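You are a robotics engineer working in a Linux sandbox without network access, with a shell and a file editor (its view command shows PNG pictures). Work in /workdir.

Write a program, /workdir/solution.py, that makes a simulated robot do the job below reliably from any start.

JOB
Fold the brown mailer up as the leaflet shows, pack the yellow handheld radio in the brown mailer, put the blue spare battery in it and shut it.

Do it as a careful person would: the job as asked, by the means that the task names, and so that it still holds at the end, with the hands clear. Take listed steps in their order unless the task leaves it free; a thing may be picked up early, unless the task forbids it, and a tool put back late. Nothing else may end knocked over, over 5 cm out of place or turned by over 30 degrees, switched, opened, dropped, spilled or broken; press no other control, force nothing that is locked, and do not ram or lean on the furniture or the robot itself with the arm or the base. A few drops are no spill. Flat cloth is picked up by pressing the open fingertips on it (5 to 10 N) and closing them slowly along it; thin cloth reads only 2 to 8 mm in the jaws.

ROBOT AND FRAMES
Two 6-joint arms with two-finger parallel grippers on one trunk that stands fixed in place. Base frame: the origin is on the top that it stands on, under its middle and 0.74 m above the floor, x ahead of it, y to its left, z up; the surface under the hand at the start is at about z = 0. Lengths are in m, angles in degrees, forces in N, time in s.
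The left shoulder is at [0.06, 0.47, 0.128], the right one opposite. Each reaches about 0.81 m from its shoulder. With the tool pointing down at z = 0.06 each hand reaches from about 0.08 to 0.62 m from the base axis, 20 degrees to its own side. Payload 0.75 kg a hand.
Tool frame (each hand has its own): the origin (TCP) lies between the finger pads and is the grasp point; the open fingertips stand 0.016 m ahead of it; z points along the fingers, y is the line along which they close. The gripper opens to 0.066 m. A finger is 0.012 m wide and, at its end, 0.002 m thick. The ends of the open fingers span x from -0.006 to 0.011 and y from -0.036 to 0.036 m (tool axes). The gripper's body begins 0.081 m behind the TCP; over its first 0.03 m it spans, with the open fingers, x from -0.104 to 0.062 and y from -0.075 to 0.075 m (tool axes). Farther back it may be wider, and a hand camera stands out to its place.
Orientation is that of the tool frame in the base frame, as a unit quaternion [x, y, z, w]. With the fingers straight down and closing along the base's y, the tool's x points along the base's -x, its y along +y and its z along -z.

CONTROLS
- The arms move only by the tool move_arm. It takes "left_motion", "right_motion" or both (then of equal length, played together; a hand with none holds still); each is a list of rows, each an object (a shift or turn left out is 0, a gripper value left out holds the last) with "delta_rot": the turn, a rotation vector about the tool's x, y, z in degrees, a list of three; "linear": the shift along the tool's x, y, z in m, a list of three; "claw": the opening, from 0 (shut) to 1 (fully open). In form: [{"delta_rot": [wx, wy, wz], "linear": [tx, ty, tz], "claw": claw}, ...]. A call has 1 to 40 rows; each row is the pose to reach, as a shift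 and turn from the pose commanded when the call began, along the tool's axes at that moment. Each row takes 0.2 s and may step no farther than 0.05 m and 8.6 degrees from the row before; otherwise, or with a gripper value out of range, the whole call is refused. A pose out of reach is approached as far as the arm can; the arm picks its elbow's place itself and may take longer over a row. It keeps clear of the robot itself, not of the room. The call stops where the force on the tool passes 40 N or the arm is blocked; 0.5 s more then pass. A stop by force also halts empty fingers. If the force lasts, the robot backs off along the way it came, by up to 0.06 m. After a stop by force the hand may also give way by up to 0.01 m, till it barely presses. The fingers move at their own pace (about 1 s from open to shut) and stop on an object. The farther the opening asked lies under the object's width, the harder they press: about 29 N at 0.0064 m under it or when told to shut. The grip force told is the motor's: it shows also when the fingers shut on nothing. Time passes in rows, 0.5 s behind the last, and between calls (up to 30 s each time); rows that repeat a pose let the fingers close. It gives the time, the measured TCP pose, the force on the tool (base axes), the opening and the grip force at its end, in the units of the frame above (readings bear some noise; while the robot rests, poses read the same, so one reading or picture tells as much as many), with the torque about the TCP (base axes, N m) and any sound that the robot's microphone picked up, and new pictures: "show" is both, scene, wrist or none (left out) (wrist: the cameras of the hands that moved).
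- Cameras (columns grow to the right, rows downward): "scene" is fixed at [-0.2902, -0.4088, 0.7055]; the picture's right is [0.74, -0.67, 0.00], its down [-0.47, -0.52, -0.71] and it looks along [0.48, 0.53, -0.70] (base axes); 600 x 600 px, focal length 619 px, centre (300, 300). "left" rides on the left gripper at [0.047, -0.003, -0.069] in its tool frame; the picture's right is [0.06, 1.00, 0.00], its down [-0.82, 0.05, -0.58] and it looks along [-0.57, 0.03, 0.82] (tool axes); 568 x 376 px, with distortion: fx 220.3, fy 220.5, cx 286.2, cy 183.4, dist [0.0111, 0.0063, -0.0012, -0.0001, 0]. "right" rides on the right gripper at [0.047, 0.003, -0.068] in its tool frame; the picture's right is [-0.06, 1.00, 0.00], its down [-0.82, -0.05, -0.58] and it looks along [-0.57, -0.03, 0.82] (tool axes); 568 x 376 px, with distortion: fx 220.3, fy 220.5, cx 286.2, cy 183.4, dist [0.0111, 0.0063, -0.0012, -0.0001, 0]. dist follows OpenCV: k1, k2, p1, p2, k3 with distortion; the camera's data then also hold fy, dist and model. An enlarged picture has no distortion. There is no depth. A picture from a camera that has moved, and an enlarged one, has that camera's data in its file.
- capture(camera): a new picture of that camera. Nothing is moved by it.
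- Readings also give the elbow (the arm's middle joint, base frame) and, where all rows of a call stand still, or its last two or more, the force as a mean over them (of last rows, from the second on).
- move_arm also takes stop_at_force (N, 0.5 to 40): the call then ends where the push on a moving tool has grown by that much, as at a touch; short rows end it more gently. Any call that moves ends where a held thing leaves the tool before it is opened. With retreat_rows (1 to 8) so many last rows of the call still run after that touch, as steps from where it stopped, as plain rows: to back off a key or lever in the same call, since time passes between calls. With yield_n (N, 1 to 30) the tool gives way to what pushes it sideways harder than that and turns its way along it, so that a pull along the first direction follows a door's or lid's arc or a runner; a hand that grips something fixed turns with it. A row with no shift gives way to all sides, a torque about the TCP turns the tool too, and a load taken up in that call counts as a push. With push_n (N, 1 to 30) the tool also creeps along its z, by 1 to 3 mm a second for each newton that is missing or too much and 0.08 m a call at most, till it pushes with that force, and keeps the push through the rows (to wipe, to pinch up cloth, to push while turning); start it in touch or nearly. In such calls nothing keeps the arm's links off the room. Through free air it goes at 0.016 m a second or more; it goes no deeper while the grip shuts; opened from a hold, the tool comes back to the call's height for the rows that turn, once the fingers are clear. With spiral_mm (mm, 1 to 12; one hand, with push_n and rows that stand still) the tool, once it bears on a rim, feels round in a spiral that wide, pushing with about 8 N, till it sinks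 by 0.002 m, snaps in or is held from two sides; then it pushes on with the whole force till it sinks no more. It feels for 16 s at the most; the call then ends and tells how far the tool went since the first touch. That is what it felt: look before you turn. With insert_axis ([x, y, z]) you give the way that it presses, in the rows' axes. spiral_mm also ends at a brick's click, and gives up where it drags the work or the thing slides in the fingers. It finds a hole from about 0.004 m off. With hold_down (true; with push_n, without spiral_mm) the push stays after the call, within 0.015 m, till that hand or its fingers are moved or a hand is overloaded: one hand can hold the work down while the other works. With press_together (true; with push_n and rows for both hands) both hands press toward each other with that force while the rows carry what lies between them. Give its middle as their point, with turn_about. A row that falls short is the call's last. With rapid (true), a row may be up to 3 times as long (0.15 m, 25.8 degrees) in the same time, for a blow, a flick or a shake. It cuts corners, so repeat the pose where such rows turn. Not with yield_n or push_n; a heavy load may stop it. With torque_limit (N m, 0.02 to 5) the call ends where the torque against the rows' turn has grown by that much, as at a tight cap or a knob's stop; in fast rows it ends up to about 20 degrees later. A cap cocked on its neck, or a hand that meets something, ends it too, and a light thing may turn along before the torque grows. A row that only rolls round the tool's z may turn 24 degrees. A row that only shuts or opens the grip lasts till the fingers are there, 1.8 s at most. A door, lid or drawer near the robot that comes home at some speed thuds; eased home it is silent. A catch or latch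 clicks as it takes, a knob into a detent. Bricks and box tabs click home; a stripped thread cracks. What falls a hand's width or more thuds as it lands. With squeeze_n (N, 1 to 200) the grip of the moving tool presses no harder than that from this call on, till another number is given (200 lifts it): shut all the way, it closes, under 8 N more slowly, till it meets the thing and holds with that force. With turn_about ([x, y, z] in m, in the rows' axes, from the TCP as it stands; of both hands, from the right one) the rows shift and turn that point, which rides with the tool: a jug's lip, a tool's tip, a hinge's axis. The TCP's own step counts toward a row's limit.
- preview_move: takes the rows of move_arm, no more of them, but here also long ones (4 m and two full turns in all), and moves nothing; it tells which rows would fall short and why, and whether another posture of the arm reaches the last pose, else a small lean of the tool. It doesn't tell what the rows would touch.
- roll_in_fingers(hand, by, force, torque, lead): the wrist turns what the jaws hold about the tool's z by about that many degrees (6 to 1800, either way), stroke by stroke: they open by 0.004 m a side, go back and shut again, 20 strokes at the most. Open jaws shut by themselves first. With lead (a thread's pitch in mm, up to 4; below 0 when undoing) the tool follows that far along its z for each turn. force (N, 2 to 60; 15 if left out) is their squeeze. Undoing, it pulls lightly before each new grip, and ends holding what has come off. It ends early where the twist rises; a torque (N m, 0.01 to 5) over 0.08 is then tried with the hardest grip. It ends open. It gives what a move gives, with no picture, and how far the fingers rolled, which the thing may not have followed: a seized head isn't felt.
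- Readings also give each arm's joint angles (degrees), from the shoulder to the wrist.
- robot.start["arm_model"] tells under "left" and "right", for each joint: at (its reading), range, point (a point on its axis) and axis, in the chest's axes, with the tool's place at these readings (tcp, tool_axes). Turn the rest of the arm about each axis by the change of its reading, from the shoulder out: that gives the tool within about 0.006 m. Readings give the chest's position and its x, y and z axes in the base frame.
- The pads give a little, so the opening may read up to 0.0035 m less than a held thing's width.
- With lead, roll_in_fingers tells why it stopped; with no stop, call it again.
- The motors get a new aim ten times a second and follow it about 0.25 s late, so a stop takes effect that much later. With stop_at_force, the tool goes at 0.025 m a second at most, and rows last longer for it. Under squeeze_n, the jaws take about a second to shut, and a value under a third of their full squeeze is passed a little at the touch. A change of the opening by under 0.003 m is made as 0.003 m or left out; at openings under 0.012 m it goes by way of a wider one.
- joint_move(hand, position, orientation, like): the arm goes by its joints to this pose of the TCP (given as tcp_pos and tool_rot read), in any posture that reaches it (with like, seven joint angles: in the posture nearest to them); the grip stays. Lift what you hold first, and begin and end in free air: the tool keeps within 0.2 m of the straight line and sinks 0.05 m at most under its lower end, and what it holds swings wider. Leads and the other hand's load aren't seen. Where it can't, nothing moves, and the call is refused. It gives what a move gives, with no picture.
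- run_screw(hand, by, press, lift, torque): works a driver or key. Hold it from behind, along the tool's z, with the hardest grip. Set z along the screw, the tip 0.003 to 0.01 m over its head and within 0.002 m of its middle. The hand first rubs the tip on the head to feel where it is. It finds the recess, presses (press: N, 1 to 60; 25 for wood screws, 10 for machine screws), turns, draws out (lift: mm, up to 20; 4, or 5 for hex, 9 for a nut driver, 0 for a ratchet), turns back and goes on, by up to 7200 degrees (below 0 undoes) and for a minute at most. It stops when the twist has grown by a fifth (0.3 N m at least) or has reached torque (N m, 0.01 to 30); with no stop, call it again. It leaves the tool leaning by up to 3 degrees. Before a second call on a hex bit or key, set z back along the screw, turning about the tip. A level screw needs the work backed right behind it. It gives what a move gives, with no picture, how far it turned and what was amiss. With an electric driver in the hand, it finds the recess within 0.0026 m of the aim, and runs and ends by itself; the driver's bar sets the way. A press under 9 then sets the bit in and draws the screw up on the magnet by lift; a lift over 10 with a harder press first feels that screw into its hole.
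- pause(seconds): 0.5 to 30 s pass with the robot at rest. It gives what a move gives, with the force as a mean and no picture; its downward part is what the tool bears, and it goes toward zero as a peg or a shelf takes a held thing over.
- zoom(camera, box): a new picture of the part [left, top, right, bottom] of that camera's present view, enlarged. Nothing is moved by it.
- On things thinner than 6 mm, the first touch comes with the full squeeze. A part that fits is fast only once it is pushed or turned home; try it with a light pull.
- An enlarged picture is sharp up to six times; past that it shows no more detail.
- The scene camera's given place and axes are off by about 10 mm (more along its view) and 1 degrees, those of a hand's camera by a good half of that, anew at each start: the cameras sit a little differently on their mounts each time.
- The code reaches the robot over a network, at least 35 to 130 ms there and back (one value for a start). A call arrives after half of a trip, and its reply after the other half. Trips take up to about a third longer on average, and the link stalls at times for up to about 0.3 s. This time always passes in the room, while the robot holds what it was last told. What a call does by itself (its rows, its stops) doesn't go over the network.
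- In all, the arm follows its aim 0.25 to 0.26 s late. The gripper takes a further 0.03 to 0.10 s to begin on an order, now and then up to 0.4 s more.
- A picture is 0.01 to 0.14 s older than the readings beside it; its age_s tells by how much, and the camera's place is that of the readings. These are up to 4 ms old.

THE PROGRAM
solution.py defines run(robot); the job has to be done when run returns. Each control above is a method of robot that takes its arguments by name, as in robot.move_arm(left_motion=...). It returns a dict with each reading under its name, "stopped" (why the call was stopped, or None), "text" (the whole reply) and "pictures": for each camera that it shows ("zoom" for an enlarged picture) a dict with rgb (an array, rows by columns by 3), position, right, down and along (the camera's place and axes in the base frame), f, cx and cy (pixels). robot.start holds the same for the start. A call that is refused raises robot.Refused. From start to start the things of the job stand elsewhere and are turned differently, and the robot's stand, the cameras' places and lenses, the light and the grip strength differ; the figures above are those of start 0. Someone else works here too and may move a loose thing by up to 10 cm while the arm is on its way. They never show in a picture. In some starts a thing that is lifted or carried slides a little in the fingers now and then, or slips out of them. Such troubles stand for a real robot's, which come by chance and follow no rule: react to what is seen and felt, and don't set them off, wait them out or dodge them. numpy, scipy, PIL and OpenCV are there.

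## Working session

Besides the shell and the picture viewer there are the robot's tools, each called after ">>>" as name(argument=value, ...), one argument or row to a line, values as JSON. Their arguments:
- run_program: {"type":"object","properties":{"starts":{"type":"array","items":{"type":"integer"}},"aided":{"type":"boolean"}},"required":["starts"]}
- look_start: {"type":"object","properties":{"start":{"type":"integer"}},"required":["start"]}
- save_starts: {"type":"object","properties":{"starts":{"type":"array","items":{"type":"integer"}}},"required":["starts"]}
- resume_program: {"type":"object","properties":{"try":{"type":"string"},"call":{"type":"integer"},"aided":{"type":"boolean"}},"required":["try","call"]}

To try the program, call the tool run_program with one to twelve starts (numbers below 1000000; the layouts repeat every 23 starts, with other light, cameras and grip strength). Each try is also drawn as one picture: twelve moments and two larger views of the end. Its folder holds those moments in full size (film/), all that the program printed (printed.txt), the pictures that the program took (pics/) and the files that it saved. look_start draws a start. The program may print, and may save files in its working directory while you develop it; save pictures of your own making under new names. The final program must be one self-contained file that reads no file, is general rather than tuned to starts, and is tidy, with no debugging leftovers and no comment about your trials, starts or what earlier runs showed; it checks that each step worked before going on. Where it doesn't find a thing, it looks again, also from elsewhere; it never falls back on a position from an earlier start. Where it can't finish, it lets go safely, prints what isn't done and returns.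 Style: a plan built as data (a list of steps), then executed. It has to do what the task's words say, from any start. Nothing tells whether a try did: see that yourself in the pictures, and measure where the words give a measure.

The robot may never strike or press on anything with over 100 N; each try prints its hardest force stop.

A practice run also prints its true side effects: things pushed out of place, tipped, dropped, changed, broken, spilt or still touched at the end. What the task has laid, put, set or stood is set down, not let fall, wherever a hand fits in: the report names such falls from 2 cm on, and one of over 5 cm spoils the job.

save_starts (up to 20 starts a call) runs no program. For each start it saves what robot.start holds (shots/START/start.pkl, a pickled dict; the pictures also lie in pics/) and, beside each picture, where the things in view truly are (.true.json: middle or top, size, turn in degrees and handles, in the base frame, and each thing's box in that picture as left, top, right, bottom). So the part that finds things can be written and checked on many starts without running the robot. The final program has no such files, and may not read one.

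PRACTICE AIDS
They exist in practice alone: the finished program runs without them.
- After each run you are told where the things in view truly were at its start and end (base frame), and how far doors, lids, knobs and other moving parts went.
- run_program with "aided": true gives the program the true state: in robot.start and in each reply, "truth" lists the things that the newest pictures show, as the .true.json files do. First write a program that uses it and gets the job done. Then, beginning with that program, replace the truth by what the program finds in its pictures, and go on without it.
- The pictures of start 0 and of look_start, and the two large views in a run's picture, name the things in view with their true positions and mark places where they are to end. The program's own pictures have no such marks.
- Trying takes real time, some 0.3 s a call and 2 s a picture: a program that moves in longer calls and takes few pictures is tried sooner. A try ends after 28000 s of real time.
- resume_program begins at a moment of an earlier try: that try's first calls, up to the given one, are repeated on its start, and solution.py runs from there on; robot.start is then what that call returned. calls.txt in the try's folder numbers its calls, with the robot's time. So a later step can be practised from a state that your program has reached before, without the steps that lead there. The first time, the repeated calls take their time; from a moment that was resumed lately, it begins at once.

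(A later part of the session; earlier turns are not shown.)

```bash
cd /workdir && cat src/40_cell.py src/80_plan.py
```

```text
# ---------------------------------------------------------------- the work cell

class Cell:
    """The rig, what is known of the mailer, and the ways of looking at it and taking hold of it."""

    ZERO_SPREAD = (1.5, 0.6, 0.6, 3.5, 2.0, 4.0)
    MOUNT_SPREAD = (6, 6, 8, 0.5, 0.5, 0.5)
    SCENE_SPREAD = (7, 7, 12, 0.7, 0.7, 0.7)
    GAZES = ((0, 0, 330, 20, 10, 0), (0, 30, 260, 10, -15, -50), (30, 30, 250, 35, 15, 45),
             (-40, 110, 190, 0, -10, 30), (40, 100, 190, 30, 20, -30), (-40, 60, 190, 30, -20, 0))

    def __init__(self, robot):
        self.rig = Rig(robot)
        self.arms = self.rig.arms
        self.mailer = Mailer()
        self.scene_mount = np.zeros(6)
        self.agreement = 0.0
        self.fast = set()               # the panels that the side walls' tabs have made fast

    # Way points

    def tip(self, spot, azimuth, tilt=0.0, slant=0.0, camera=-1, claw=0.0, finger=0, force=(0, 0, 0)):
        """A way point, in the mailer's frame, for the tip of one finger or for the middle between both.

        The fingers close along the azimuth; finger 1 is the one on that side, finger -1 the other. The wrist tilts
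        toward the azimuth and slants to the left of it, and the camera is to its left (1) or right (-1).
        """
        R = self.mailer.R @ spin(azimuth * EZ) @ spin(tilt * EY) @ spin(-slant * EX) @ axes(-EZ, camera * EX)
        at = vec(0, camera * finger * (OPENING / 2 * claw + 1), TIP)
        return Way(self.mailer.at(*spot) - R @ at, R, claw, self.mailer.R @ np.asarray(force, float), at)

    def grip(self, spot, along, camera, claw=0.0, force=(0, 0, 0)):
        """A way point, in the mailer's frame, with the fingertips at a spot, pointing along, and the camera to one side."""
        R = self.mailer.R @ axes(along, np.cross(along, camera))
        return Way(self.mailer.at(*spot) - TIP * R[:, 2], R, claw, self.mailer.R @ np.asarray(force, float))

    def aside(self, hand):
        return Way(vec(270, 380 * SIDE[hand], 220), axes(-EZ, EY))

    def gaze(self, hand, target, distance, lean, pitch, yaw):
        """A way point from which the hand's camera sees the target above the fingers."""
        R = spin(yaw * EZ) @ spin(-SIDE[hand] * lean * EX) @ spin(pitch * EY) @ axes(-EZ, EY)
        return Way(target - R @ (vec(47, 0, -69) + distance * vec(-sin(20), 0, cos(20))), R, claw=1)

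    def post(self, hand):
        """A way point clear of the mailer on the hand's own side, looking at it."""
        side, mailer = SIDE[hand], self.mailer
        tall = [side * (y - mailer.place[1]) + 65 for _, y, z in mailer.corners() if z > 150]
        spot = mailer.R.T @ vec(max(0, 210 - mailer.place[0]), side * max([150] + tall), 170)
        return self.tip(spot, 180 - mailer.place[2], 0, -side * 12, -side, claw=1)

    # Looking

    def view(self, camera):
        picture = self.rig.call("capture", camera=camera)["pictures"][camera]
        return View(picture, self.arms.get(camera), self.scene_mount)

    def calibrate(self):
        """Find the blank, then both arms' joint zeros and the cameras' mounts from views of it."""
        rig, mailer = self.rig, self.mailer
        for hand in HANDS:
            rig.jump(hand, self.aside(hand))
        scene = self.view("scene")
        mailer.place[:] = search_blank([scene], range(-180, 180, 4))
        everything, all_views = loose(self.scene_mount, self.SCENE_SPREAD), [scene]
        fit([scene], mailer, loose(mailer.place, (30, 30, 5)) + everything, (10, 8, 5, 3))
        place = mailer.place.copy()
        for hand, arm in self.arms.items():
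            unknowns, views = loose(arm.zero, self.ZERO_SPREAD) + loose(arm.mount, self.MOUNT_SPREAD), []
            for dx, dy, distance, lean, pitch, yaw in self.GAZES:
                target = vec(max(place[0], 130) + 70 + dx, place[1] + SIDE[hand] * dy, 0)
                rig.move({hand: [self.gaze(hand, target, distance, lean, pitch, SIDE[hand] * yaw)]}, speed=150, rest=2)
                views.append(self.view(hand))
                if len(views) == 1:
                    mailer.place[:] = search_blank(views, place[2] + np.arange(-12, 13, 3))
                fit(views, mailer, loose(mailer.place, (12, 12, 1.5)) + unknowns,
                    (30, 30, 20, 12, 8, 4) if len(views) < 4 else (15, 8, 4), np.r_[place, np.zeros(12)])
            rig.swing({hand: [self.aside(hand)]})
            everything += unknowns
            all_views += views
            place = mailer.place.copy() if hand == "left" else place
        edges = fit(all_views, mailer, loose(mailer.place, (20, 20, 3)) + everything,
                    (25, 15, 8, 5, 3, 3), np.r_[place, np.zeros(30)])
        self.agreement = min(agreement([each]) for each in edges)

    def calibrated(self):
        """Whether every view of the blank has agreed with the others."""
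        return self.agreement > 0.3

    def look(self, *panels, also=("front", "back", "lid")):
        """Measure the mailer's place and the folds of these panels, unless they are held or fast."""
        mailer = self.mailer
        views = [self.view(hand) for hand, arm in self.arms.items() if not arm.held] + [self.view("scene")]
        known = self.fast | {arm.held for arm in self.arms.values()}
        panels = [name for name in NAMES if name in panels + also and name not in known]
        spreads = [10 if name in panels else 0.1 if name in self.fast else 1 for name in NAMES]
        unknowns = loose(mailer.place, (5, 5, 2)) + loose(mailer.folds, spreads)[1:]
        place, folds = mailer.place.copy(), mailer.folds.copy()
        for far in (False, True):
            if far:
                Outline(views, mailer).roam(panels)
            edges = fit(views, mailer, unknowns, (20, 12, 8, 4, 3))
            if Outline(views, mailer).search(panels):
                edges = fit(views, mailer, unknowns, (20, 12, 8, 4, 3))
            if agreement(edges) > 0.18:
                return
            mailer.place[:], mailer.folds[:] = place, folds
        raise Failed("the mailer cannot be made out")

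    def folded(self, least):
        """Whether each of these panels is seen to be folded at least so far."""
        self.look(*least)
        return all(self.mailer[name] >= angle for name, angle in least.items())

    def near(self, place, distance, turn):
        off = self.mailer.place - place
        return np.hypot(*off[:2]) < distance and abs(off[2]) < turn

    def placed(self, place):
        self.look()
        return self.near(place, 30, 18)

    # Taking hold and letting go

    def approach(self, ways):
        """Bring hands from free air to just short of these way points."""
        self.rig.swing({hand: [way.back(70), way.back(12)] for hand, way in ways.items()})

    def leave(self, hands, clear=70):
        """Draw hands back along their fingers."""
        self.rig.move({hand: [self.arms[hand].goal.back(0), self.arms[hand].goal.back(clear)] for hand in hands}, speed=200)

    def retire(self, *hands):
        """Let go and stand clear."""
        for hand in hands:
            self.release(hand)
        self.rig.swing({hand: [self.post(hand)] for hand in hands}, rest=1)

    def bear_down(self, hand, way):
        """Press on the mailer with the shut fingers."""
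        arm = self.arms[hand]
        self.rig.swing({hand: [way.back(90), way.back(15)]})
        self.rig.move({hand: [way.back(0), way.but(force=-6 * EZ)]}, speed=50, rest=1)
        self.rig.move({hand: [way.but(arm.miss()[2] * EZ)]})
        arm.hold("floor")

    def take(self, hand, panel, way_to, claw=0.5, thickness=CARD):
        """Look from just short of a panel, then pinch it at the way point that way_to gives."""
        if self.arms[hand].held == panel:
            return
        self.release(hand)
        self.rig.swing({hand: [way_to().back(100).but(claw=claw)]}, rest=1)
        self.look(panel)
        way = way_to().but(claw=claw, force=(0, 0, 0))
        self.rig.move({hand: [way.back(50)]}, speed=200)
        self.rig.move({hand: [way, way.but(claw=0)]}, speed=60, rest=3)
        self.pinched(hand, panel, thickness)

    def pinched(self, hand, thing, thickness=CARD):
        """Check by their opening that the shut fingers have this thing between them."""
        arm, least = self.arms[hand], max(1, thickness - 5)
        if not least < arm.width < thickness + 3:
            raise Failed(f"the {hand} hand did not get the {thing}; its fingers stand {arm.width:.0f} mm apart")
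        arm.hold(thing, least)

    def release(self, hand):
        arm = self.arms[hand]
        if arm.held:
            way = arm.goal.back(0)
            opened = way.but(claw=0.35 if arm.least > 0 else None)
            arm.hold()
            self.rig.move({hand: [way, opened, opened, opened.back(85)]}, speed=150)

    def slide(self, goal):
        """Slide the mailer to a place with the hands that hold it."""
        if self.near(goal, 5, 2):
            return
        mailer, paths = self.mailer, {hand: [] for hand, arm in self.arms.items() if arm.held}
        begin, origin, turned = mailer.place.copy(), mailer.at(0, 0, 0), mailer.R
        for share, bearing in ((0, 0), (0.25, 0), (0.5, 0), (0.75, 0), (1, 0), (1, 1)):
            mailer.place[:] = begin + share * (goal - begin)
            turn = mailer.R @ turned.T
            for hand, path in paths.items():
                way = self.arms[hand].goal
                path.append(Way(mailer.at(0, 0, 0) + turn @ (way.p - origin), turn @ way.R, way.claw,
                                bearing * turn @ way.force, way.at))
        self.rig.move(paths, speed=90)

    def withdraw(self):
        """From wherever the hands are: open them on the card, draw them out and raise them. A load stays in its hand."""
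        self.rig.halt()
        for hand, arm in sorted(self.arms.items(), key=lambda entry: bool(entry[1].held)):
            if arm.held not in LOADS:
                arm.hold()
            way = arm.goal.but(claw=None if arm.held else max(0.35, arm.goal.claw))
            try:
                self.rig.move({hand: [way, way, way.back(70)]})
            except Failed:
                self.rig.halt()
        for hand, arm in self.arms.items():
            out = arm.goal.p[:2] - arm.points[0, :2]
            spot = arm.points[0, :2] + unit(out) * np.clip(np.linalg.norm(out), 260, 420)
            self.rig.swing({hand: [Way(vec(*spot, 240), axes(-EZ, arm.goal.R[:, 1]))]})

    def recover(self):
        """Get the hands clear and see afresh how the mailer lies."""
        self.withdraw()
        x, y, _ = self.mailer.place
        free = [hand for hand, arm in self.arms.items() if not arm.held]
        targets = {hand: vec(max(x, 150) + 50, SIDE[hand] * max(SIDE[hand] * y + 30, -80), 50) for hand in free}
        self.rig.swing({hand: [self.gaze(hand, target, 300, 20, 0, 0)] for hand, target in targets.items()}, rest=2)
        self.look()
        self.retire(*free)


# ---------------------------------------------------------------- the plan

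# Where the mailer is slid for each stage, so that both hands reach their parts of it: x, y and turn of its floor.
FOR_FRONT, FOR_LID, FOR_BACK = vec(145, 150, -26), vec(155, 145, -42), vec(165, 180, -15)
FOR_FIRST_EAR, FOR_SECOND_EAR, FOR_LEFT_EARS = vec(215, 138, 0), vec(220, 128, -15), vec(210, 130, -10)
FOR_RIGHT_SIDE, FOR_LEFT_SIDE = vec(220, 138, -10), vec(225, 15, 12)
FOR_FLAPS, FOR_PACKING = vec(185, 0, 0), vec(200, 5, 70)

# Each step names a method of Packer with its arguments, and another that tells whether it has worked.
Step = namedtuple("Step", "name action check")
PLAN = [
    Step("find the blank", ("calibrate",), ("calibrated",)),
    Step("lay the blank ready", ("drag", FOR_FRONT), ("placed", FOR_FRONT)),
    Step("raise the front wall", ("raise_front",), ("folded", {"front": 80, "left front ear": -60, "right front ear": -60})),
    Step("lift the lid", ("lift_lid", FOR_LID), ("lid_lifted",)),
    Step("raise the back wall", ("raise_back", FOR_BACK), ("folded", {"back": 60})),
    Step("fold the right front ear in", ("fold_front_ear", "right", FOR_FIRST_EAR), ("folded", {"right front ear": 74})),
    Step("fold the right back ear in", ("fold_back_ear", "right", FOR_SECOND_EAR), ("folded", {"right back ear": 74})),
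    Step("fold the left front ear in", ("fold_front_ear", "left", FOR_LEFT_EARS), ("folded", {"left front ear": 74})),
    Step("fold the left back ear in", ("fold_back_ear", "left", FOR_LEFT_EARS), ("folded", {"left back ear": 74})),
    Step("lift the right side", ("lift_side", "right", FOR_RIGHT_SIDE), ("folded", {"right outer": 20, "right spine": -20})),
    Step("roll the right side over", ("roll_side", "right", FOR_RIGHT_SIDE), ("rolled", "right")),
    Step("lock the right side", ("lock_side", "right"), ("locked", "right")),
    Step("lift the left side", ("lift_side", "left", FOR_LEFT_SIDE), ("folded", {"left outer": 20, "left spine": -20})),
    Step("roll the left side over", ("roll_side", "left", FOR_LEFT_SIDE), ("rolled", "left")),
    Step("lock the left side", ("lock_side", "left"), ("locked", "left")),
    Step("fold the left wing in", ("fold_wing", "left", FOR_FLAPS), ("folded", {"left wing": 78})),
    Step("fold the right wing in", ("fold_wing", "right", FOR_FLAPS), ("folded", {"right wing": 78})),
    Step("fold the tuck flap", ("fold_tuck", FOR_FLAPS), ("folded", {"tuck": 28})),
    Step("turn the box for packing", ("set_box", FOR_PACKING), ("placed", FOR_PACKING)),
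    Step("pack the radio", ("pack", RADIO), ("packed", RADIO)),
    Step("put the spare battery in", ("pack", BATTERY), ("packed", BATTERY)),
    Step("bring the lid over", ("tip_lid",), ("folded", {"lid": -5, "tuck": 0})),
    Step("shut the mailer", ("shut_lid",), ("folded", {"lid": 84, "tuck": 0})),
]
ATTEMPTS = 4


def carry_out(packer, step):
    """Try a step till its check holds. After a failure the hands are got clear and the mailer is looked at afresh."""
    do = lambda method, *arguments: getattr(packer, method)(*arguments)
    for attempt in range(ATTEMPTS):
        try:
            if attempt:
                packer.recover()
                if do(*step.check):
                    return True
            do(*step.action)
            if do(*step.check):
                return True
            raise Failed("it is not seen to have worked")
        except Failed as failure:
            print(f"Trouble with the step '{step.name}': {failure}.")
    return False


def run(robot):
    packer, left = Packer(robot), list(PLAN)
    while left and carry_out(packer, left[0]):
        left.pop(0)
    try:
        packer.finish()
    except Failed as failure:
        print(f"The hands could not be brought clear: {failure}.")
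    print("Not done: " + "; ".join(step.name for step in left) + "." if left else "The mailer is folded, packed and shut.")
```

```bash
cd /workdir && cat src/60_shut.py src/70_pack.py; cat dev/build.py; ls dev
```

```text
# ---------------------------------------------------------------- the lid

class Closer(Folder):
    """The moves that fold the lid's flaps and shut it."""

    TUCK_GRIPS = {"left": (35, 20), "right": (54, 38)}

    def lid_spot(self, rise, along, v=0.0, tuck=0.0, radius=0.0, off=0.0):
        """A point along the lid and, at this fold of the tuck flap, along the flap and off its outer face."""
        way = lambda angle: vec(cos(angle), 0, sin(angle))
        hinge = Hinge(HALF_U, v, 0).at(self.mailer["back"], WALL)
        return hinge + along * way(rise) + radius * way(rise + tuck) + off * way(rise + tuck - 90)

    def note_lid(self, rise, tuck):
        self.mailer["lid"], self.mailer["tuck"] = rise - self.mailer["back"], tuck

    def pinch_tuck(self, hand, rise, tuck=0.0, weight=0.0, grip=None):
        """The fingers on both faces of the tuck flap, reaching in over its corner and pushing toward the lid's hinge."""
        side, (v, slant) = SIDE[hand], grip or self.TUCK_GRIPS[hand]
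        force = -weight * vec(cos(rise), 0, sin(rise))
        return self.tip(self.lid_spot(rise, LID, side * v, tuck, 22), 180, rise + tuck - 90, -side * slant, -side, 0, 0, force)

    def stand_lid(self, hand, place):
        """Hold the lid upright by its tuck flap with this hand, and free the other.

        While the lid still lies back, the box is kept turned so that the hand reaches in past the leaflet.
        """
        mailer, other = self.mailer, OTHER[hand]
        if self.arms[hand].held == "tuck":
            return
        if hand == "left":
            self.stand_lid("right", place)
        else:
            self.bring("left", place + (0, 5, -20), 30)
            self.retire("right")
        self.take(hand, "tuck", lambda: self.pinch_tuck(hand, mailer.rise, mailer["tuck"]), 0.7)
        paths = {hand: [self.pinch_tuck(hand, rise) for rise in np.linspace(mailer.rise, 88, 4)] + [self.pinch_tuck(hand, 88, 0, 8)]}
        if self.arms[other].held == "tuck":
            paths[other] = [self.pinch_tuck(other, 88)]
        self.note_lid(88, 0)
        self.rig.move(paths, rest=1)
        if hand == "right":
            self.slide(place)
        self.release(other)

    def fold_wing(self, hand, place):
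        """Sweep the wing on this hand's side in."""
        side, name, mailer = SIDE[hand], f"{hand} wing", self.mailer

        def finger(angle, force=0.0, spare=0):
            inward = vec(-sin(mailer.rise), 0, cos(mailer.rise))
            way, normal = side * cos(angle) * EY + sin(angle) * inward, side * sin(angle) * EY - cos(angle) * inward
            off, tilt = np.interp(angle, (0, 45, 90, 160), (12, 12, 7, 6)), np.interp(angle, (0, 90, 150), (-8, 0, 16))
            spot = self.lid_spot(mailer.rise, 58, side * WING_V) + 41 * way + (off + spare) * normal
            return self.tip(spot, 180, tilt, -side * 30, -side, force=-force * normal)

        self.stand_lid(OTHER[hand], place)
        first = finger(0, spare=12)
        self.rig.swing({hand: [finger(60, spare=40).back(50), first.back(60)]})
        mailer[name] = 160
        self.rig.move({hand: [first] + [finger(angle, 2) for angle in np.linspace(8, 160, 8)]}, speed=80, rest=1)
        self.rig.call("pause", seconds=3)
        mailer[name] = 92
        self.rig.move({hand: [finger(angle) for angle in (135, 110, 75)] + [finger(75).back(60)]}, speed=120, rest=1)

    def fold_tuck(self, place):
        """Lay the lid back while the pinched tuck flap stays upright."""
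        rig, middle = self.rig, (14, 13)
        self.stand_lid("left", place)
        self.hold_front("right", 15, 14)
        first, second = self.pinch_tuck("left", 88), self.pinch_tuck("left", 70, grip=middle)
        self.note_lid(70, 0)
        rig.move({"left": [first, first.but(claw=0.2), second.but(claw=0.2), second]}, rest=2)
        for steps in (((52, 25), (35, 55), (24, 85), (20, 108)), ((30, 85), (42, 58))):
            self.note_lid(*steps[-1])
            rig.move({"left": [self.pinch_tuck("left", *step, grip=middle) for step in steps]}, rest=3)
        self.release("left")
        self.note_lid(57, 44)
        self.retire("left")

    def set_box(self, place):
        """Turn the box so that the right hand is before it and the left hand behind it."""
        self.hold_front("right", 15, 14)
        self.rig.swing({"left": [self.aside("left")]})
        self.slide(place)
        self.retire(*HANDS)

    def push_tuck(self, rise, tuck, tilt, claw, force=0.0, way=None, spare=0.0):
        """The front finger on the outer face of the tuck flap, pushing square to it or in the given direction."""
        way = rise + tuck + 90 if way is None else way
        spot = self.lid_spot(rise, LID, 0, tuck, 34, 2.5 + spare)
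        return self.tip(spot, 180, tilt, 0, -1, claw, 1, force * vec(cos(way), 0, sin(way)))

    def tip_lid(self):
        """Bring the lid forward over the box by bearing down on its tuck flap with the left hand."""
        mailer, rig = self.mailer, self.rig
        rise, tuck = mailer.rise, mailer["tuck"]
        first = self.push_tuck(rise, tuck, -18, 0, spare=12)
        rig.swing({"left": [first.back(50).but(20 * EZ), first.back(35)], "right": [self.aside("right")]})
        steps = [(rise, tuck, -18, 0, 1)] + [step for step in (
            (62, 56, -18, 0, 2), (75, 64, -15, 0, 3), (95, 70, -15, 0, 3.5), (115, 70, -15, 0, 3.5), (132, 66, -15, 0, 3.5))
            if step[0] > rise]
        self.note_lid(132, 66)
        rig.move({"left": [first] + [self.push_tuck(*step) for step in steps]}, speed=80, rest=1)
        self.note_lid(97, 55)
        last = self.push_tuck(95, 40, -25, 0)
        rig.move({"left": [self.push_tuck(115, 55, -15, 0), last, last.but(mailer.R @ vec(50, 0, 30))]}, speed=150)
        self.retire(*HANDS)

    def curl_tuck(self):
        """With the left hand behind the box, lower the lid and curl its tuck flap in with the right hand's front finger."""
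        mailer, rig = self.mailer, self.rig
        rise, tuck, behind = mailer.rise, mailer["tuck"], mailer.R @ EX
        stop = self.tip((HALF_U + 3, 0, 48), 180, -38)
        first = self.push_tuck(rise, tuck, 10, 0.68, spare=10)
        rig.swing({"left": [stop.but(20 * behind).back(110), stop.but(20 * behind).back(20)]})
        rig.swing({"right": [first.back(60).but(mailer.R @ vec(-60, 0, 0)), first.back(25)]})
        rig.move({"left": [stop.but(8 * behind), stop], "right": [first]}, speed=60, rest=1)
        steps = [(rise, tuck, 10, 1)] + [(max(rise, least), *rest) for least, *rest in (
            (116, 64, 14, 3), (127, 82, 18, 5), (132, 100, 22, 7), (138, 116, 24, 8), (147, 118, 24, 8), (156, 112, 24, 8))]
        ways = [self.push_tuck(rise, tuck, tilt, 0.68, force, rise + 175) for rise, tuck, tilt, force in steps]
        self.note_lid(156, 112)
        rig.move({"right": ways, "left": [stop.but(force=-0.6 * max(0, way.force @ behind) * behind) for way in ways]},
                 speed=50, rest=1)

    def shut_lid(self):
        """Get the tuck flap in, and press the lid home with the right hand's back finger."""
        ways = [self.tip(self.lid_spot(rise, 62, off=2), 180, tilt, 0, -1, 1, -1, -weight * EZ)
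                for rise, tilt, weight in ((159, 18, 5), (170, 8, 8), (180, 0, 10), (180, 0, 16))]
        if self.mailer.rise < 165:
            self.curl_tuck()
        else:
            self.approach({"right": ways[0]})
        self.note_lid(180, 90)
        self.rig.move({"right": ways, "left": [self.arms["left"].goal.back(0)]}, speed=50, rest=3)
        if self.arms["right"].miss()[2] > 2:
            raise Failed("the lid does not go home")
        self.leave(HANDS, 60)
        self.retire(*HANDS)


# ---------------------------------------------------------------- packing

class Packer(Closer):
    """The moves that lay things in the box with the right hand, each on the one before."""

    LOOKOUTS = ((150, -240), (250, -200), (120, -130), (60, -300), (260, -340))
    ELBOW_Y = -542

    def __init__(self, robot):
        super().__init__(robot)
        self.stack = {}                 # the things in the box and their places, from the floor up
        self.source = None              # the way point at which the load was picked up
        self.stilt = 0.0                # how far the fingertips are above the load's underside
        self.lean = 0                   # how far the hand leans on the load
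        self.ahead = 1                  # 1 if the load's head points the way of the camera, else -1

    def astride(self, place, z, lean, claw=None, weight=0.0):
        """The fingertips at this height on both sides of a thing, the hand leaning away from the right shoulder."""
        R = axes(-EZ, heading(place[2] % 180 + 90)) @ spin(lean * EY)
        return Way(vec(*place[:2], z) - TIP * R[:, 2], R, claw, -weight * EZ)

    def least_lean(self, place, z):
        """How far the hand must lean there for the elbow to stay off the wall on the robot's right."""
        arm = self.arms["right"]
        for lean in (0, 10, 20, 30):
            if arm.chain(arm.posture(self.astride(place, z, lean)))[2][2, 1] > self.ELBOW_Y:
                return lean
        raise Failed("there is no room for the right arm")

    def over_box(self, u, v, z, lean, claw=None):
        return self.astride(np.r_[self.mailer.at(u, v, 0)[:2], self.mailer.place[2] - 90], z, lean, claw)

    def level(self):
        return CARD + sum(item.size[2] for item in self.stack)

    def sight(self, item, spot, z, reach):
        """The place of a thing and the height that it lies on, as seen from above a spot, or None."""
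        self.rig.swing({"right": [self.astride(spot, z, self.least_lean(spot, z), 1)]}, rest=2)
        view = self.view("right")
        place = item.find(view, BOARD, spot, reach)
        if place is None:
            return None
        floor = 0.0 if item.on_table(view, place) else BOARD
        place = item.find(view, floor, place, 15)
        return None if place is None else (place, floor)

    def seek(self, item):
        """Look for a thing from one place after another, then close in on it till it lies still under the hand."""
        for spot in self.LOOKOUTS:
            seen = self.sight(item, (*spot, -90), 230, 190)
            for height in (120, 55, 55, 55):
                if seen is None:
                    break
                before, floor = seen
                seen = self.sight(item, before, floor + height, 120)
                if seen and height < 100 and np.hypot(*(seen[0] - before)[:2]) < 8:
                    return seen
        raise Failed(f"the {item.name} is nowhere to be seen")

    def pick(self, item):
        rig, arm = self.rig, self.arms["right"]
        place, floor = self.seek(item)
        self.lean = lean = self.least_lean(place, 95)
        z = floor + item.size[2] - 12 + lean / 8
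        rig.move({"right": [self.astride(place, z + 22, lean, 1)]}, rest=1)
        rig.settle(["right"])
        rig.move({"right": [self.astride(place, z, lean, claw) for claw in (1, 0.5)]}, speed=50, rest=3)
        self.pinched("right", item.name, item.size[1])
        self.source, self.stilt = arm.goal, arm.point(arm.goal.at)[2] - floor
        self.ahead = np.sign(heading(place[2]) @ arm.goal.R[:, 0])
        rig.move({"right": [self.astride(place, 85 + self.stilt, lean)]}, speed=150)

    def set_down(self, way, weight=3):
        """Lower the load on to what is under it and open the fingers just enough."""
        rig, arm = self.rig, self.arms["right"]
        rig.move({"right": [way.but(8 * EZ), way.but(force=-weight * EZ)]}, speed=50, rest=2)
        if arm.miss()[2] > 10:
            raise Failed(f"the {arm.held} has met something on its way down")
        opened = way.but(claw=(arm.width + 6) / OPENING)
        arm.hold()
        rig.move({"right": [opened, opened, opened.but(40 * EZ)]})

    def pack(self, item):
        rig, mailer = self.rig, self.mailer
        rig.swing({"left": [self.aside("left")]})
        if not self.arms["right"].held:
            self.pick(item)
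        v = self.ahead * item.head / 2
        for place in self.stack.values():
            v = mailer.local(vec(*place[:2], 0))[1]
        path = [self.over_box(u, v, self.stilt + z, self.lean) for u, z in ((-110, 85), (-8, 85), (0, 72))]
        rig.move({"right": path}, speed=150, rest=1)
        rig.settle(["right"])
        self.set_down(self.over_box(0, v, self.level() + self.stilt, self.lean))

    def packed(self, item):
        """Whether a thing is seen lying in the box, clear of where the lid's flaps go in."""
        mailer, rig = self.mailer, self.rig
        if self.arms["right"].held:
            return False
        rig.move({"right": [self.over_box(-15, 0, 115, 0, 1)]}, speed=150, rest=2)
        place = item.find(self.view("right"), self.level(), mailer.place, 70)
        rig.move({"right": [self.over_box(-110, 0, 130, 0)]}, speed=200)
        if place is None:
            return False
        length, width = item.size[:2] / 2
        corners = item.laid(place, 0, np.array([(a, b) for a in (-length, length + item.head) for b in (-width, width)]))
        if any(abs(u) > HALF_U - 8 or abs(v) > WING_V - 2 for u, v, _ in map(mailer.local, corners)):
            return False
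        self.stack[item] = place
        return True

    def finish(self):
        """Put back what is still held and bring both hands clear."""
        self.withdraw()
        if self.arms["right"].held:
            self.rig.swing({"right": [self.source.but(60 * EZ)]})
            self.set_down(self.source)
        self.rig.swing({hand: [self.aside(hand)] for hand in HANDS}, rest=1)
#!/usr/bin/env python3
"""build.py [final] [exp.py] [checkpoint.pkl] [stop=N]"""
import sys,glob,base64,zlib,pickle
src=''.join(open(f).read() for f in sorted(glob.glob('/workdir/src/[0-8]*.py')))
A=sys.argv[1:]
if 'final' not in A:
    src+=open('/workdir/dev/devtools.py').read()+'\nSTATE={}; TIMES={}\n'
    for a in A:
        if a.endswith('.pkl'):
            raw=open(a,'rb').read(); print('resume: try',a.split('/')[-2],'call',pickle.loads(raw)[0])
            n=pickle.loads(raw)[0]; src+='\nTIMES[%r]=%s\n'%(a,[l.split()[1] for l in open(a.rsplit('/',1)[0]+'/calls.txt') if l.split()[0]==str(n)][0])
            src+='\nSTATE[%r]=%r\n'%(a,base64.b64encode(zlib.compress(raw)).decode())
        if a.startswith('stop='): src+='\nSTOP=%s\n'%a[5:]
        if a.endswith('.py'): src+=open(a).read()
compile(src,'solution.py','exec')
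open('/workdir/solution.py','w').write(src)
a1.py
a2.py
a3.py
a4.py
build.py
clear.py
devtools.py
dry.py
e1.py
e10.py
e11.py
e12.py
e13.py
e14.py
e15.py
e16.py
e17.py
e2.py
e20.py
e21.py
e22.py
e23.py
e24.py
e25.py
e26.py
e27.py
e28.py
e3.py
e30.py
e31.py
e4.py
e40.py
e41.py
e42.py
e43.py
e44.py
e45.py
e5.py
e50.py
e51.py
e6.py
e7.py
e8.py
e9.py
jfit.py
jfit2.py
kin.py
leaf.py
lib0.py
log.sh
mk.sh
montage.py
others.py
plot.py
probe.py
reach.py
rect.py
sum.sh
t_find.py
tile.py
top.py
veval.py
vis0.py
vshow.py
```

```bash
cd /workdir && cat dev/devtools.py; cat dev/sum.sh; grep -n "==\|!!" runs/072_start57/log.txt | cut -c1-250
```

```text
# ---- development only
import pickle, base64, zlib, time, builtins, inspect, sys
np.set_printoptions(precision=0,suppress=True,linewidth=250)
_LOG=[None]; DRY=False
def log(*a):
    if DRY or 'NOLOG' in globals(): return builtins.print(*a)
    if _LOG[0] is None: _LOG[0]=open('log.txt','a',buffering=1)
    builtins.print(*a,file=_LOG[0])
def print(*a):
    log('##',*a)
    if not DRY: builtins.print(*a)
class Dev:
    n=0; t=0; T={}; cell=None; pics=0; looks=[]; joints=[]; last={}; reply=None
_call=Rig.call
def _devcall(self,control,**a):
    r=_call(self,control,**a); Dev.n+=1; Dev.t=r.get('time_s',Dev.t)
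    if 'left_tcp_pos' in r: Dev.reply=r
    if control=='capture': Dev.pics+=1
    if control in('move_arm','joint_move') and not DRY:
        for h,x in self.arms.items():
            if h+'_motion' in a or a.get('hand')==h:
                Dev.joints.append(dict(n=Dev.n,h=h,who=who(('move','swing','<module>','<lambda>','w','play','call','command')),control=control,rapid=a.get('rapid'),aim=x.aim.copy(),q=x.q.copy(),goal=x.goal_q.copy(),sag=x.sag(x.q),lean=x.lean.copy(),trim=x.trim.copy(),
                    force=x.goal.force.copy(),held=x.held,F=r[h+'_contact_force'],T=r[h+'_ft_torque'],rows=a.get(h+'_motion',[])[-3:]))
    for t in r.get('truth',[]) or []:
        t['n']=Dev.n; Dev.T[t['name'].replace('brown mailer ','')]=t
    extra=[l[:150] for l in r['text'].split('\n') if l and not l.startswith(('time_s','left_','right_','chest','left joints','right joints','stops so far'))]
    if extra and control in('move_arm','joint_move'): log('   !!',Dev.n,extra)
    return r
Rig.call=_devcall
def short(k): return k.replace('left ','L').replace('right ','R').replace(' wall','').replace(' flap','').replace('lid wing','wing').replace('back ear','be').replace('front ear','fe').replace('wall ','').replace('spine','top')
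def truth(every=False):
    o=[]
    for k,t in sorted(Dev.T.items()):
        if 'now' in t: v=round(t['now']); s=f"{short(k)}={v}"; ch=abs(v-Dev.last.get(k,0))>=2
        elif k in('brown mailer','yellow handheld radio','blue spare battery'):
            v=np.array([*(1e3*np.array(t['centre'])),t['yaw']+90*(k[1]=='r'),t['tilt']]).round(); s=k.split()[-1][:3]+str(v.astype(int).tolist()).replace(' ',''); ch=np.abs(v-Dev.last.get(k,v+9)).max()>=2
        else: continue
        if ch or (every and np.any(v)): o.append(s); Dev.last[k]=v
    return ' '.join(o)
def who(skip=('move','swing','<module>','<lambda>','w','carry_out','look','folded','_look')):
    f=sys._getframe(2); o=[]
    while f and len(o)<2:
        if f.f_code.co_name not in skip: o.append(f.f_code.co_name)
        f=f.f_back
    return '<'.join(o).replace('<run','')
def state(hs):
    c=Dev.cell; o=''
    for h in hs:
        a=c.arms[h]; F=c.mailer.R.T@np.array(Dev.reply[h+'_contact_force']); i=lambda v:','.join(str(int(round(x))) for x in v)
        o+=f" {h[0]}[{i(c.mailer.local(a.point(a.goal.at)))}]e[{i(c.mailer.R.T@a.miss())}]F[{i(F)}]w{a.width:.0f}"
    return o
def logged(name):
    g=getattr(Rig,name)
    def w(self,paths,*a,**k):
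        try: return g(self,paths,*a,**k)
        finally:
            if not DRY and Dev.reply: log(f"{Dev.n} {who()}{'~'*(name=='swing')}{state(paths)} > {truth()}")
    setattr(Rig,name,w)
logged('move'); logged('swing')
_view=Cell.view; VIEWS=[]
def view(self,camera):
    v=_view(self,camera); VIEWS.append((Dev.n,camera,v.lens,v.camera())); return v
Cell.view=view
_fit=fit; _E=[]
def fit(*a,**k): _E[:]=_fit(*a,**k); return list(_E)
_search=Outline.search; _S=['']
def search(self,panels):
    b=self.best; r=_search(self,panels); _S[0]=f" OUTLINE+{self.best-b:.0f}" if r else ''; _S.append(panels); del _S[1:-1]; return r
Outline.search=search
_lk=Cell.look
def _look(self,*panels,**k):
    m=self.mailer; was=m.place.copy(),m.folds.copy(); VIEWS.clear(); _lk(self,*panels,**k); P=_S[-1]
    log(f"{Dev.n} LOOK {who()} {was[0]}->{m.place}",' '.join(f"{short(n)}={m[n]:.0f}" for n in P),'/'.join(f"{e.agreeing().sum()}:{e.expected}" for e in _E)+_S[0],'>',truth())
    Dev.looks.append(dict(n=Dev.n,who=who(),views=list(VIEWS),was=was,now=(m.place.copy(),m.folds.copy()),panels=P,fast=set(self.fast),held={h:a.held for h,a in self.arms.items()},truth={k:dict(t) for k,t in Dev.T.items()}))
Cell.look=_look
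_find=Item.find
def find(self,view,floor,middle,reach):
    r=_find(self,view,floor,middle,reach); log(f"{Dev.n} FIND {self.name} {floor} {r} {self.score:.2f} > {truth()}")
    Dev.looks.append(dict(n=Dev.n,who='find',views=VIEWS[-1:],args=(self.name,floor,np.array(middle),reach),now=r,truth={k:dict(t) for k,t in Dev.T.items()})); return r
Item.find=find
def flat(o):
    if isinstance(o,Item): return '@item:'+o.name
    if type(o).__module__==Rig.__module__: return ('@obj',type(o).__name__,flat(o.__dict__))
    if isinstance(o,dict): return {flat(k):flat(v) for k,v in o.items()}
    if isinstance(o,list): return [flat(v) for v in o]
    return o
def unflat(o):
    if isinstance(o,str) and o.startswith('@item:'): return globals()[o[6:].upper()]
    if isinstance(o,tuple) and len(o)==3 and isinstance(o[0],str) and o[0]=='@obj':
        x=object.__new__(globals()[o[1]]); x.__dict__.update(unflat(o[2])); return x
    if isinstance(o,dict): return {unflat(k):unflat(v) for k,v in o.items()}
    if isinstance(o,list): return [unflat(v) for v in o]
    return o
def checkpoint(index,obj):
    rig=obj.rig; rb=rig.robot; rig.robot=None
    open(f'ck_{index}.pkl','wb').write(pickle.dumps((Dev.n,flat(obj),index))); rig.robot=rb
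_co=carry_out
def carry_out(c,step):
    i=[s.name for s in PLAN].index(step.name)
    if not DRY: checkpoint(i,c)
    log(f"== {i} {step.name} call {Dev.n} t {Dev.t:.0f} > {truth(True) if i in(5,9,15,19) else ''}")
    if i>=STOP: return False
    r=_co(c,step)
    if i==0: log('calib',c.mailer.place,'/'.join(f"{e.agreeing().sum()}:{e.expected}" for e in _E),*[a.zero.round(1).tolist() for a in c.arms.values()])
    return r
def restore(robot):
    key=list(STATE)[0]
    if len(STATE)>1:
        key=min(STATE,key=lambda k:abs(TIMES[k]-robot.start['time_s']))
    log('restored',key)
    n,o,*i=pickle.loads(zlib.decompress(base64.b64decode(STATE[key]))); o=unflat(o); o.rig.robot=robot; o.arms=o.rig.arms; [a.__dict__.setdefault(k,v) for a in o.arms.values() for k,v in (('adrift',False),('slack',Arm.FRICTION))]; Dev.n=n; Dev.cell=o
    return o,(i or [0])[0]
_P=Packer; STOP=99
def run(robot):
    if STATE: c,i=restore(robot)
    else: c,i=_P(robot),0
    Dev.cell=c; left=PLAN[i:]
    try:
        while left and carry_out(c,left[0]): left.pop(0)
        if not DRY: log('== end call',Dev.n,'t',Dev.t,truth(True))
        if STOP==99: c.finish()
        print('LEFT',len(left))
    finally:
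        if not DRY: pickle.dump(Dev.looks,open('looks.pkl','wb')); pickle.dump(Dev.joints,open('joints.pkl','wb'))
#!/bin/bash
for d in /workdir/runs/$1_start*; do echo "--- ${d##*/}"; grep -h '^##\|^== end\|^calib' $d/log.txt | cut -c1-${2:-260} | uniq -c | sed 's/^ *1 //'; grep -A12 Traceback $d/printed.txt | tail -4; done
1:== 0 find the blank call 0 t 0 > 
17:== 1 lay the blank ready call 29 t 50 > 
24:== 2 raise the front wall call 37 t 61 > 
61:== 3 lift the lid call 85 t 135 > 
81:== 4 raise the back wall call 110 t 165 > 
110:== 5 fold the right front ear in call 144 t 218 > back=74 bat[96,-249,19,-92,0] mai[159,185,2,-14,0] front=88 Lbe=-1 Lfe=-10 lid=-48 Rbe=-1 Rfe=-10 tuck=1 rad[197,-249,21,-85,0]
119:== 6 fold the right back ear in call 155 t 235 > 
130:== 7 fold the left front ear in call 168 t 261 > 
146:== 8 fold the left back ear in call 188 t 291 > 
156:== 9 lift the right side call 200 t 316 > back=71 bat[96,-249,19,-92,0] mai[213,133,2,-9,0] front=85 Lbe=85 Lfe=86 lid=-51 Rbe=85 Rfe=96 tuck=1 rad[197,-249,21,-85,0]
172:== 10 roll the right side over call 221 t 345 > 
244:== end call 318 t 473.2 back=87 bat[96,-249,19,-92,0] mai[217,146,2,-10,0] front=86 Lbe=89 Lfe=86 lid=-51 Rbe=89 Rfe=116 Rinner=14 Router=88 Rtop=90 tuck=1 rad[197,-249,21,-85,0]
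```

```bash
cd /workdir && cat src/30_vision.py src/35_items.py
```

```text
# ---------------------------------------------------------------- pictures

class View:
    """A picture, the calibrated place of its camera, and its colours relative to the green table top."""

    def __init__(self, picture, arm=None, mount=None):
        self.rgb = np.asarray(picture["rgb"])
        self.lens = {key: picture[key] for key in ("f", "fy", "cx", "cy", "dist") if key in picture}
        self.arm, self.mount = arm, arm.mount if arm else mount
        self.p = 1e3 * np.array(picture["position"], float)
        self.R = Rotation.from_matrix(np.c_[picture["right"], picture["down"], picture["along"]]).as_matrix()
        if arm:
            self.q = arm.q.copy()
            p, R = arm.chain(self.q)[:2]
            self.p, self.R = R.T @ (self.p - p), R.T @ self.R
        smooth = cv2.GaussianBlur(self.rgb.astype(np.float32), (0, 0), 0.7) + 3
        self.light = smooth.mean(2)
        red, green = np.log(smooth[..., 0] / smooth[..., 1]), np.log(smooth[..., 1] / smooth[..., 2])
        top = (red < -0.06) & (green > 0) & (green - red > 0.2) & (self.light > 35)
        cast = (np.median(red[top]), np.median(green[top])) if top.sum() > 1000 else (-0.18, 0.15)
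        self.red, self.green = red - cast[0], green - cast[1]
        self.table = (self.red < 0.1) & (np.abs(self.green) < 0.13) & (self.light > 22)
        self.card = (self.red > 0.25) & (self.red < 0.6) & (self.green > 0.04) & (self.green < 0.42) & (self.light > 25)
        self.brown = smooth[..., 0] * np.exp(-cast[0] - 0.18) - 0.5 * (smooth[..., 1] + smooth[..., 2])

    def camera(self):
        p, R = self.p + self.R @ self.mount[:3], self.R @ spin(self.mount[3:])
        if self.arm:
            tcp, tool = self.arm.chain(self.q + self.arm.zero)[:2]
            p, R = tcp + tool @ p, tool @ R
        return p, R

    def project(self, points, camera=None):
        """Pixel positions of base-frame points; those behind the camera come far outside the picture."""
        p, R = camera or self.camera()
        local = (points - p) @ R
        depth = np.maximum(local[..., 2], 1.0)
        x, y = local[..., 0] / depth, local[..., 1] / depth
        k1, k2, p1, p2, k3 = self.lens.get("dist", np.zeros(5))
        r2 = np.minimum(x * x + y * y, 4)
        gain = 1 + r2 * (k1 + r2 * (k2 + r2 * k3))
        x, y = x * gain + 2 * p1 * x * y + p2 * (r2 + 2 * x * x), y * gain + p1 * (r2 + 2 * y * y) + 2 * p2 * x * y
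        pixels = np.stack([self.lens["cx"] + self.lens["f"] * x,
                           self.lens["cy"] + self.lens.get("fy", self.lens["f"]) * y], -1)
        return np.where(local[..., 2:] > 20, pixels, -1e4)

    def holds(self, pixels, margin=0):
        height, width = self.light.shape
        return (pixels > margin).all(-1) & (pixels[..., 0] < width - margin) & (pixels[..., 1] < height - margin)

    @staticmethod
    def sample(image, pixels):
        return map_coordinates(image.astype(np.float32), [pixels[..., 1] - 0.5, pixels[..., 0] - 0.5], order=1)


class Edges:
    """The mailer's edges that a view should show against the table, and where it does show them."""

    def __init__(self, view, mailer, reach):
        self.view, self.mailer = view, mailer
        camera = view.camera()
        turns, shifts = (part[EDGE_OWNERS] for part in mailer.frames())
        placed = lambda flat: np.einsum("nij,nj->ni", turns, flat) + shifts
        rays = camera[0] - placed(EDGE_POINTS)
        facing = np.einsum("ni,ni->n", turns[:, :, 2], rays) / np.linalg.norm(rays, axis=1)
        flat = EDGE_POINTS + np.sign(facing)[:, None] * EZ * CARD / 2
        pixels = view.project(placed(flat), camera)
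        outward = view.project(placed(flat + EDGE_NORMALS), camera) - pixels
        normals = view.project(placed(flat + np.cross(EDGE_NORMALS, EZ)), camera) - pixels
        normals = normals[:, ::-1] * (1, -1) / (np.linalg.norm(normals, axis=1, keepdims=True) + 1e-9)
        scale = (normals * outward).sum(1)
        normals *= np.sign(scale)[:, None]
        keep = np.flatnonzero(view.holds(pixels, 5) & (np.abs(facing) > 0.15))
        meets = lambda mm: mailer.range_along(camera[0], placed(flat + mm * EDGE_NORMALS)[keep] - camera[0])
        keep = keep[(meets(-0.5) > 0.99) & np.isinf(meets(3.5))]
        narrow = np.isfinite(meets(9))
        if reach > 8:
            keep, narrow = keep[~narrow], narrow[~narrow]
        self.expected = len(keep)
        shift, found = self.search(pixels[keep], normals[keep], reach, narrow)
        keep = keep[found]
        self.flat, self.owners, self.normals = flat[keep], EDGE_OWNERS[keep], normals[keep]
        self.seen = pixels[keep] + shift[found, None] * self.normals

    def search(self, pixels, normals, reach, narrow):
        """Along each normal, the nearest good step from card to something else."""
        steps = np.arange(-reach - 10, reach + 10.01, 0.5)
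        lines = pixels[:, None] + steps[None, :, None] * normals[:, None]
        total = lambda image: np.pad(np.cumsum(self.view.sample(image, lines), 1), ((0, 0), (1, 0)))
        card, table, brown = total(self.view.card), total(self.view.table), self.view.sample(self.view.brown, lines)
        k = np.arange(20, len(steps) - 20)
        drop = (brown[:, k - 1] - brown[:, k + 1]) * self.view.holds(lines[:, k], 3)
        on_card = (card[:, k - 2] - card[:, k - 10]) / 8 > 0.7
        on_table = ((table[:, k + 20] - table[:, k + 3]) / 17 > 0.35) | (narrow[:, None] & (drop > 3))
        score = drop * on_card * on_table * (1 - 0.5 * np.abs(steps[k]) / reach)
        rows, best = np.arange(len(pixels)), score.argmax(1)
        found = (score[rows, best] > 1) & (best > 0) & (best < len(k) - 1)
        best = np.clip(best, 1, len(k) - 2)
        a, b, c = drop[rows, best - 1], drop[rows, best], drop[rows, best + 1]
        return steps[k][best] + 0.5 * np.clip(0.5 * (a - c) / (a - 2 * b + c - 1e-6), -1, 1), found

    def misfit(self, frames=None):
        turns, shifts = frames or self.mailer.frames()
        points = np.einsum("nij,nj->ni", turns[self.owners], self.flat) + shifts[self.owners]
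        return ((self.view.project(points) - self.seen) * self.normals).sum(1)

    def agreeing(self):
        return np.abs(self.misfit()) < 1.5


def fit(views, mailer, unknowns, reaches, centres=None):
    """Adjust the unknowns, given as (array, index, spread), till the mailer's edges lie where the views show them."""
    get = lambda: np.array([array[index] for array, index, _ in unknowns])
    spread = np.array([s for _, _, s in unknowns], float)
    centres = get() if centres is None else centres

    def misfit(values):
        for (array, index, _), value in zip(unknowns, values):
            array[index] = value
        frames = mailer.frames()
        return np.concatenate([e.misfit(frames) for e in edges])

    for reach in reaches:
        edges = [Edges(view, mailer, reach) for view in views]
        values = get()
        base = misfit(values)
        J = np.array([(misfit(values + 0.01 * e) - base) / 0.01 for e in np.eye(len(values))]).T
        step = np.zeros(len(values))
        for _ in range(5):
            weight = 1 / (1 + ((base + J @ step) / (0.15 * reach)) ** 2) / (0.4 * reach) ** 2
            information = J.T @ (J * weight[:, None]) + np.diag(spread ** -2)
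            step = -np.linalg.solve(information, J.T @ (weight * base) + (values - centres) / spread ** 2)
        misfit(values + step)
    return edges


def agreement(edges):
    """The share of the expected edge points that were found in their places."""
    return sum(each.agreeing().sum() for each in edges) / max(1, sum(each.expected for each in edges))


def loose(array, spreads):
    return [(array, index, spread) for index, spread in enumerate(spreads)]


class Outline:
    """How much more card than table (mm2) the views show where the mailer is taken to be."""

    def __init__(self, views, mailer):
        self.mailer, self.layers = mailer, []
        for view in views:
            p, R = view.camera()
            evidence = cv2.resize((1.0 * view.card - view.table).astype(np.float32), None, fx=0.5, fy=0.5, interpolation=cv2.INTER_AREA)
            area = (2 * np.linalg.norm(mailer.at(0, 0, 0) - p) / view.lens["f"]) ** 2
            self.layers.append((view, p, R, area * evidence))
        self.best = self.score()

    def score(self):
        corners, total = self.mailer.corners(), 0.0
        for view, p, R, evidence in self.layers:
            ahead = np.maximum(0, 21 - (corners - p) @ R[:, 2])
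            pixels = np.round(8 * view.project(corners + ahead[:, None] * R[:, 2], (p, R)) - 8).astype(np.int32)
            mask = np.zeros(evidence.shape, np.uint8)
            for outline in np.split(pixels, np.flatnonzero(np.diff(CORNER_OWNERS)) + 1):
                cv2.fillPoly(mask, [outline], 1, shift=4)
            total += evidence[mask > 0].sum()
        return total

    def try_steps(self, array, steps, gain):
        """Take the best of these changes to the mailer's place or folds, if it gains enough."""
        before, scores = array.copy(), []
        for step in steps:
            array[:] = before + step
            scores.append(self.score())
        better = max(scores) > self.best + gain
        array[:] = before + better * steps[np.argmax(scores)]
        self.best = max(scores) if better else self.best
        return better

    def search(self, panels):
        """Move the mailer and bend these panels as far as the views plainly ask for it. Tells whether they do."""
        mailer, first = self.mailer, self.best
        for _ in range(8):
            moved = False
            for size in (40, 20, 10, 5):
                moved |= self.try_steps(mailer.place, size * np.r_[np.diag((1, 1, 0.4)), -np.diag((1, 1, 0.4))], 1000)
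            for name in panels:
                bend = 1.0 * (np.array(NAMES) == name)
                ways = [bend - along * (np.array(NAMES) == "lid") for along in range(3 if name == "back" else 1)]
                angles = np.arange(-70, 91, 8) if name == "lid" else np.arange(0, 121, 8)
                steps = [way * (angle - mailer[name]) for way in ways for angle in angles]
                moved |= self.try_steps(mailer.folds, steps, 1200 if name == "lid" else 600)
            if not moved:
                break
        return self.best > first

    def roam(self, panels):
        """The same, from the best of many places far around."""
        self.try_steps(self.mailer.place, (np.indices((7, 7, 9)).reshape(3, -1).T - (3, 3, 4)) * (40, 40, 18), 1000)
        self.search(panels)


def search_blank(views, turns):
    """The place at which the flat blank best covers the card that the views show."""
    cell, half = 4.0, 85
    grid = np.stack([*np.meshgrid(np.arange(-400, 800, cell), np.arange(-500, 700, cell)), np.full((300, 300), CARD)], -1)
    evidence = np.zeros(grid.shape[:2], np.float32)
    for view in views:
        evidence += view.sample(1.0 * view.card - view.table, view.project(grid))
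    best = (-np.inf, None)
    for turn in turns:
        shape = np.zeros((2 * half + 1, 2 * half + 1), np.uint8)
        for panel in PANELS.values():
            corners = np.array(panel[3]) @ spin(turn * EZ)[:2, :2].T / cell + half
            cv2.fillPoly(shape, [np.round(16 * corners).astype(np.int32)], 1, shift=4)
        pattern = 2 * shape.astype(np.float32) - cv2.dilate(shape, np.ones((11, 11), np.uint8))
        _, score, _, (column, row) = cv2.minMaxLoc(cv2.matchTemplate(evidence, pattern, cv2.TM_CCORR))
        if score > best[0]:
            best = score, vec(*grid[row + half, column + half, :2], turn)
    return best[1]


# ---------------------------------------------------------------- the things to pack

class Item:
    """A flat thing with a coloured rim: its body's size, the rim's width, and how far it sticks out at its head."""

    def __init__(self, name, size, rim, head, tint):
        self.name, self.size, self.rim, self.head, self.tint = name, vec(*size), rim, head, tint
        along, across = np.meshgrid(*(np.arange(-half - 5.5, half + 6) for half in self.size[:2] / 2))
        self.spots = np.c_[along.ravel(), across.ravel()]
        depth = (self.size[:2] / 2 - np.abs(self.spots)).min(1)
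        self.band, self.margin = (depth > 0) & (depth < rim), depth < -1
        self.weights = self.band / self.band.sum() - self.margin / self.margin.sum()

    def laid(self, place, z, spots=None):
        """Points of the top face when the body's middle and its head's azimuth are at this place."""
        flat = place[:2] + (self.spots if spots is None else spots) @ spin(place[2] * EZ)[:2, :2].T
        return np.c_[flat, np.full(len(flat), z)]

    def find(self, view, floor, middle, reach):
        """Where a view shows it lying at this height within reach of a point: x, y and azimuth, or None."""
        cell, z, camera = 2.0, floor + self.size[2], view.camera()
        colour = np.clip(self.tint(view), 0, 1).astype(np.float32)
        shown = lambda image, points: view.sample(image, view.project(points, camera))
        half = int(np.hypot(*self.size[:2]) / 2 / cell) + 5
        steps = cell * np.arange(-int(reach / cell) - half, int(reach / cell) + half + 1)
        grid = np.stack([*np.meshgrid(middle[0] + steps, middle[1] + steps), np.full((len(steps),) * 2, z)], -1)
        evidence, best = shown(colour, grid), (-np.inf, None)
        for turn in range(0, 180, 5):
            pattern = np.zeros((2 * half + 1,) * 2, np.float32)
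            columns, rows = np.round(self.laid(vec(0, 0, turn), 0)[:, :2].T / cell).astype(int) + half
            np.add.at(pattern, (rows, columns), self.weights)
            _, score, _, (column, row) = cv2.minMaxLoc(cv2.matchTemplate(evidence, pattern, cv2.TM_CCORR))
            if score > best[0]:
                best = score, vec(*grid[row + half, column + half, :2], turn)
        result = minimize(lambda place: -shown(colour, self.laid(place, z)) @ self.weights, best[1], method="Nelder-Mead",
                          options={"initial_simplex": best[1] + 2 * np.eye(4, 3), "xatol": 0.1, "fatol": 1e-3})
        place, self.score = result.x, -result.fun
        if self.score < 0.22:
            return None
        keys = self.spots[(np.abs(self.spots[:, 0] + 13) < 3) & (np.abs(self.spots[:, 1]) < 14)]
        if shown(view.light, self.laid(place, z, keys)).mean() < shown(view.light, self.laid(place, z, -keys)).mean():
            place[2] -= 180
        return place

    def on_table(self, view, place):
        around = self.laid(place, 0, 1.3 * self.spots[self.margin])
        return view.sample(view.table, view.project(around)).mean() > 0.6


BOARD = 10.0
RADIO = Item("radio", (93, 49, 22), 4, 32, lambda view: np.minimum((view.green - 0.3) / 0.5, view.red / 0.2))
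BATTERY = Item("battery", (72, 44, 17), 5, 0, lambda view: (-view.green - 0.35) / 0.25 * (view.light > 20))
LOADS = (RADIO.name, BATTERY.name)
```

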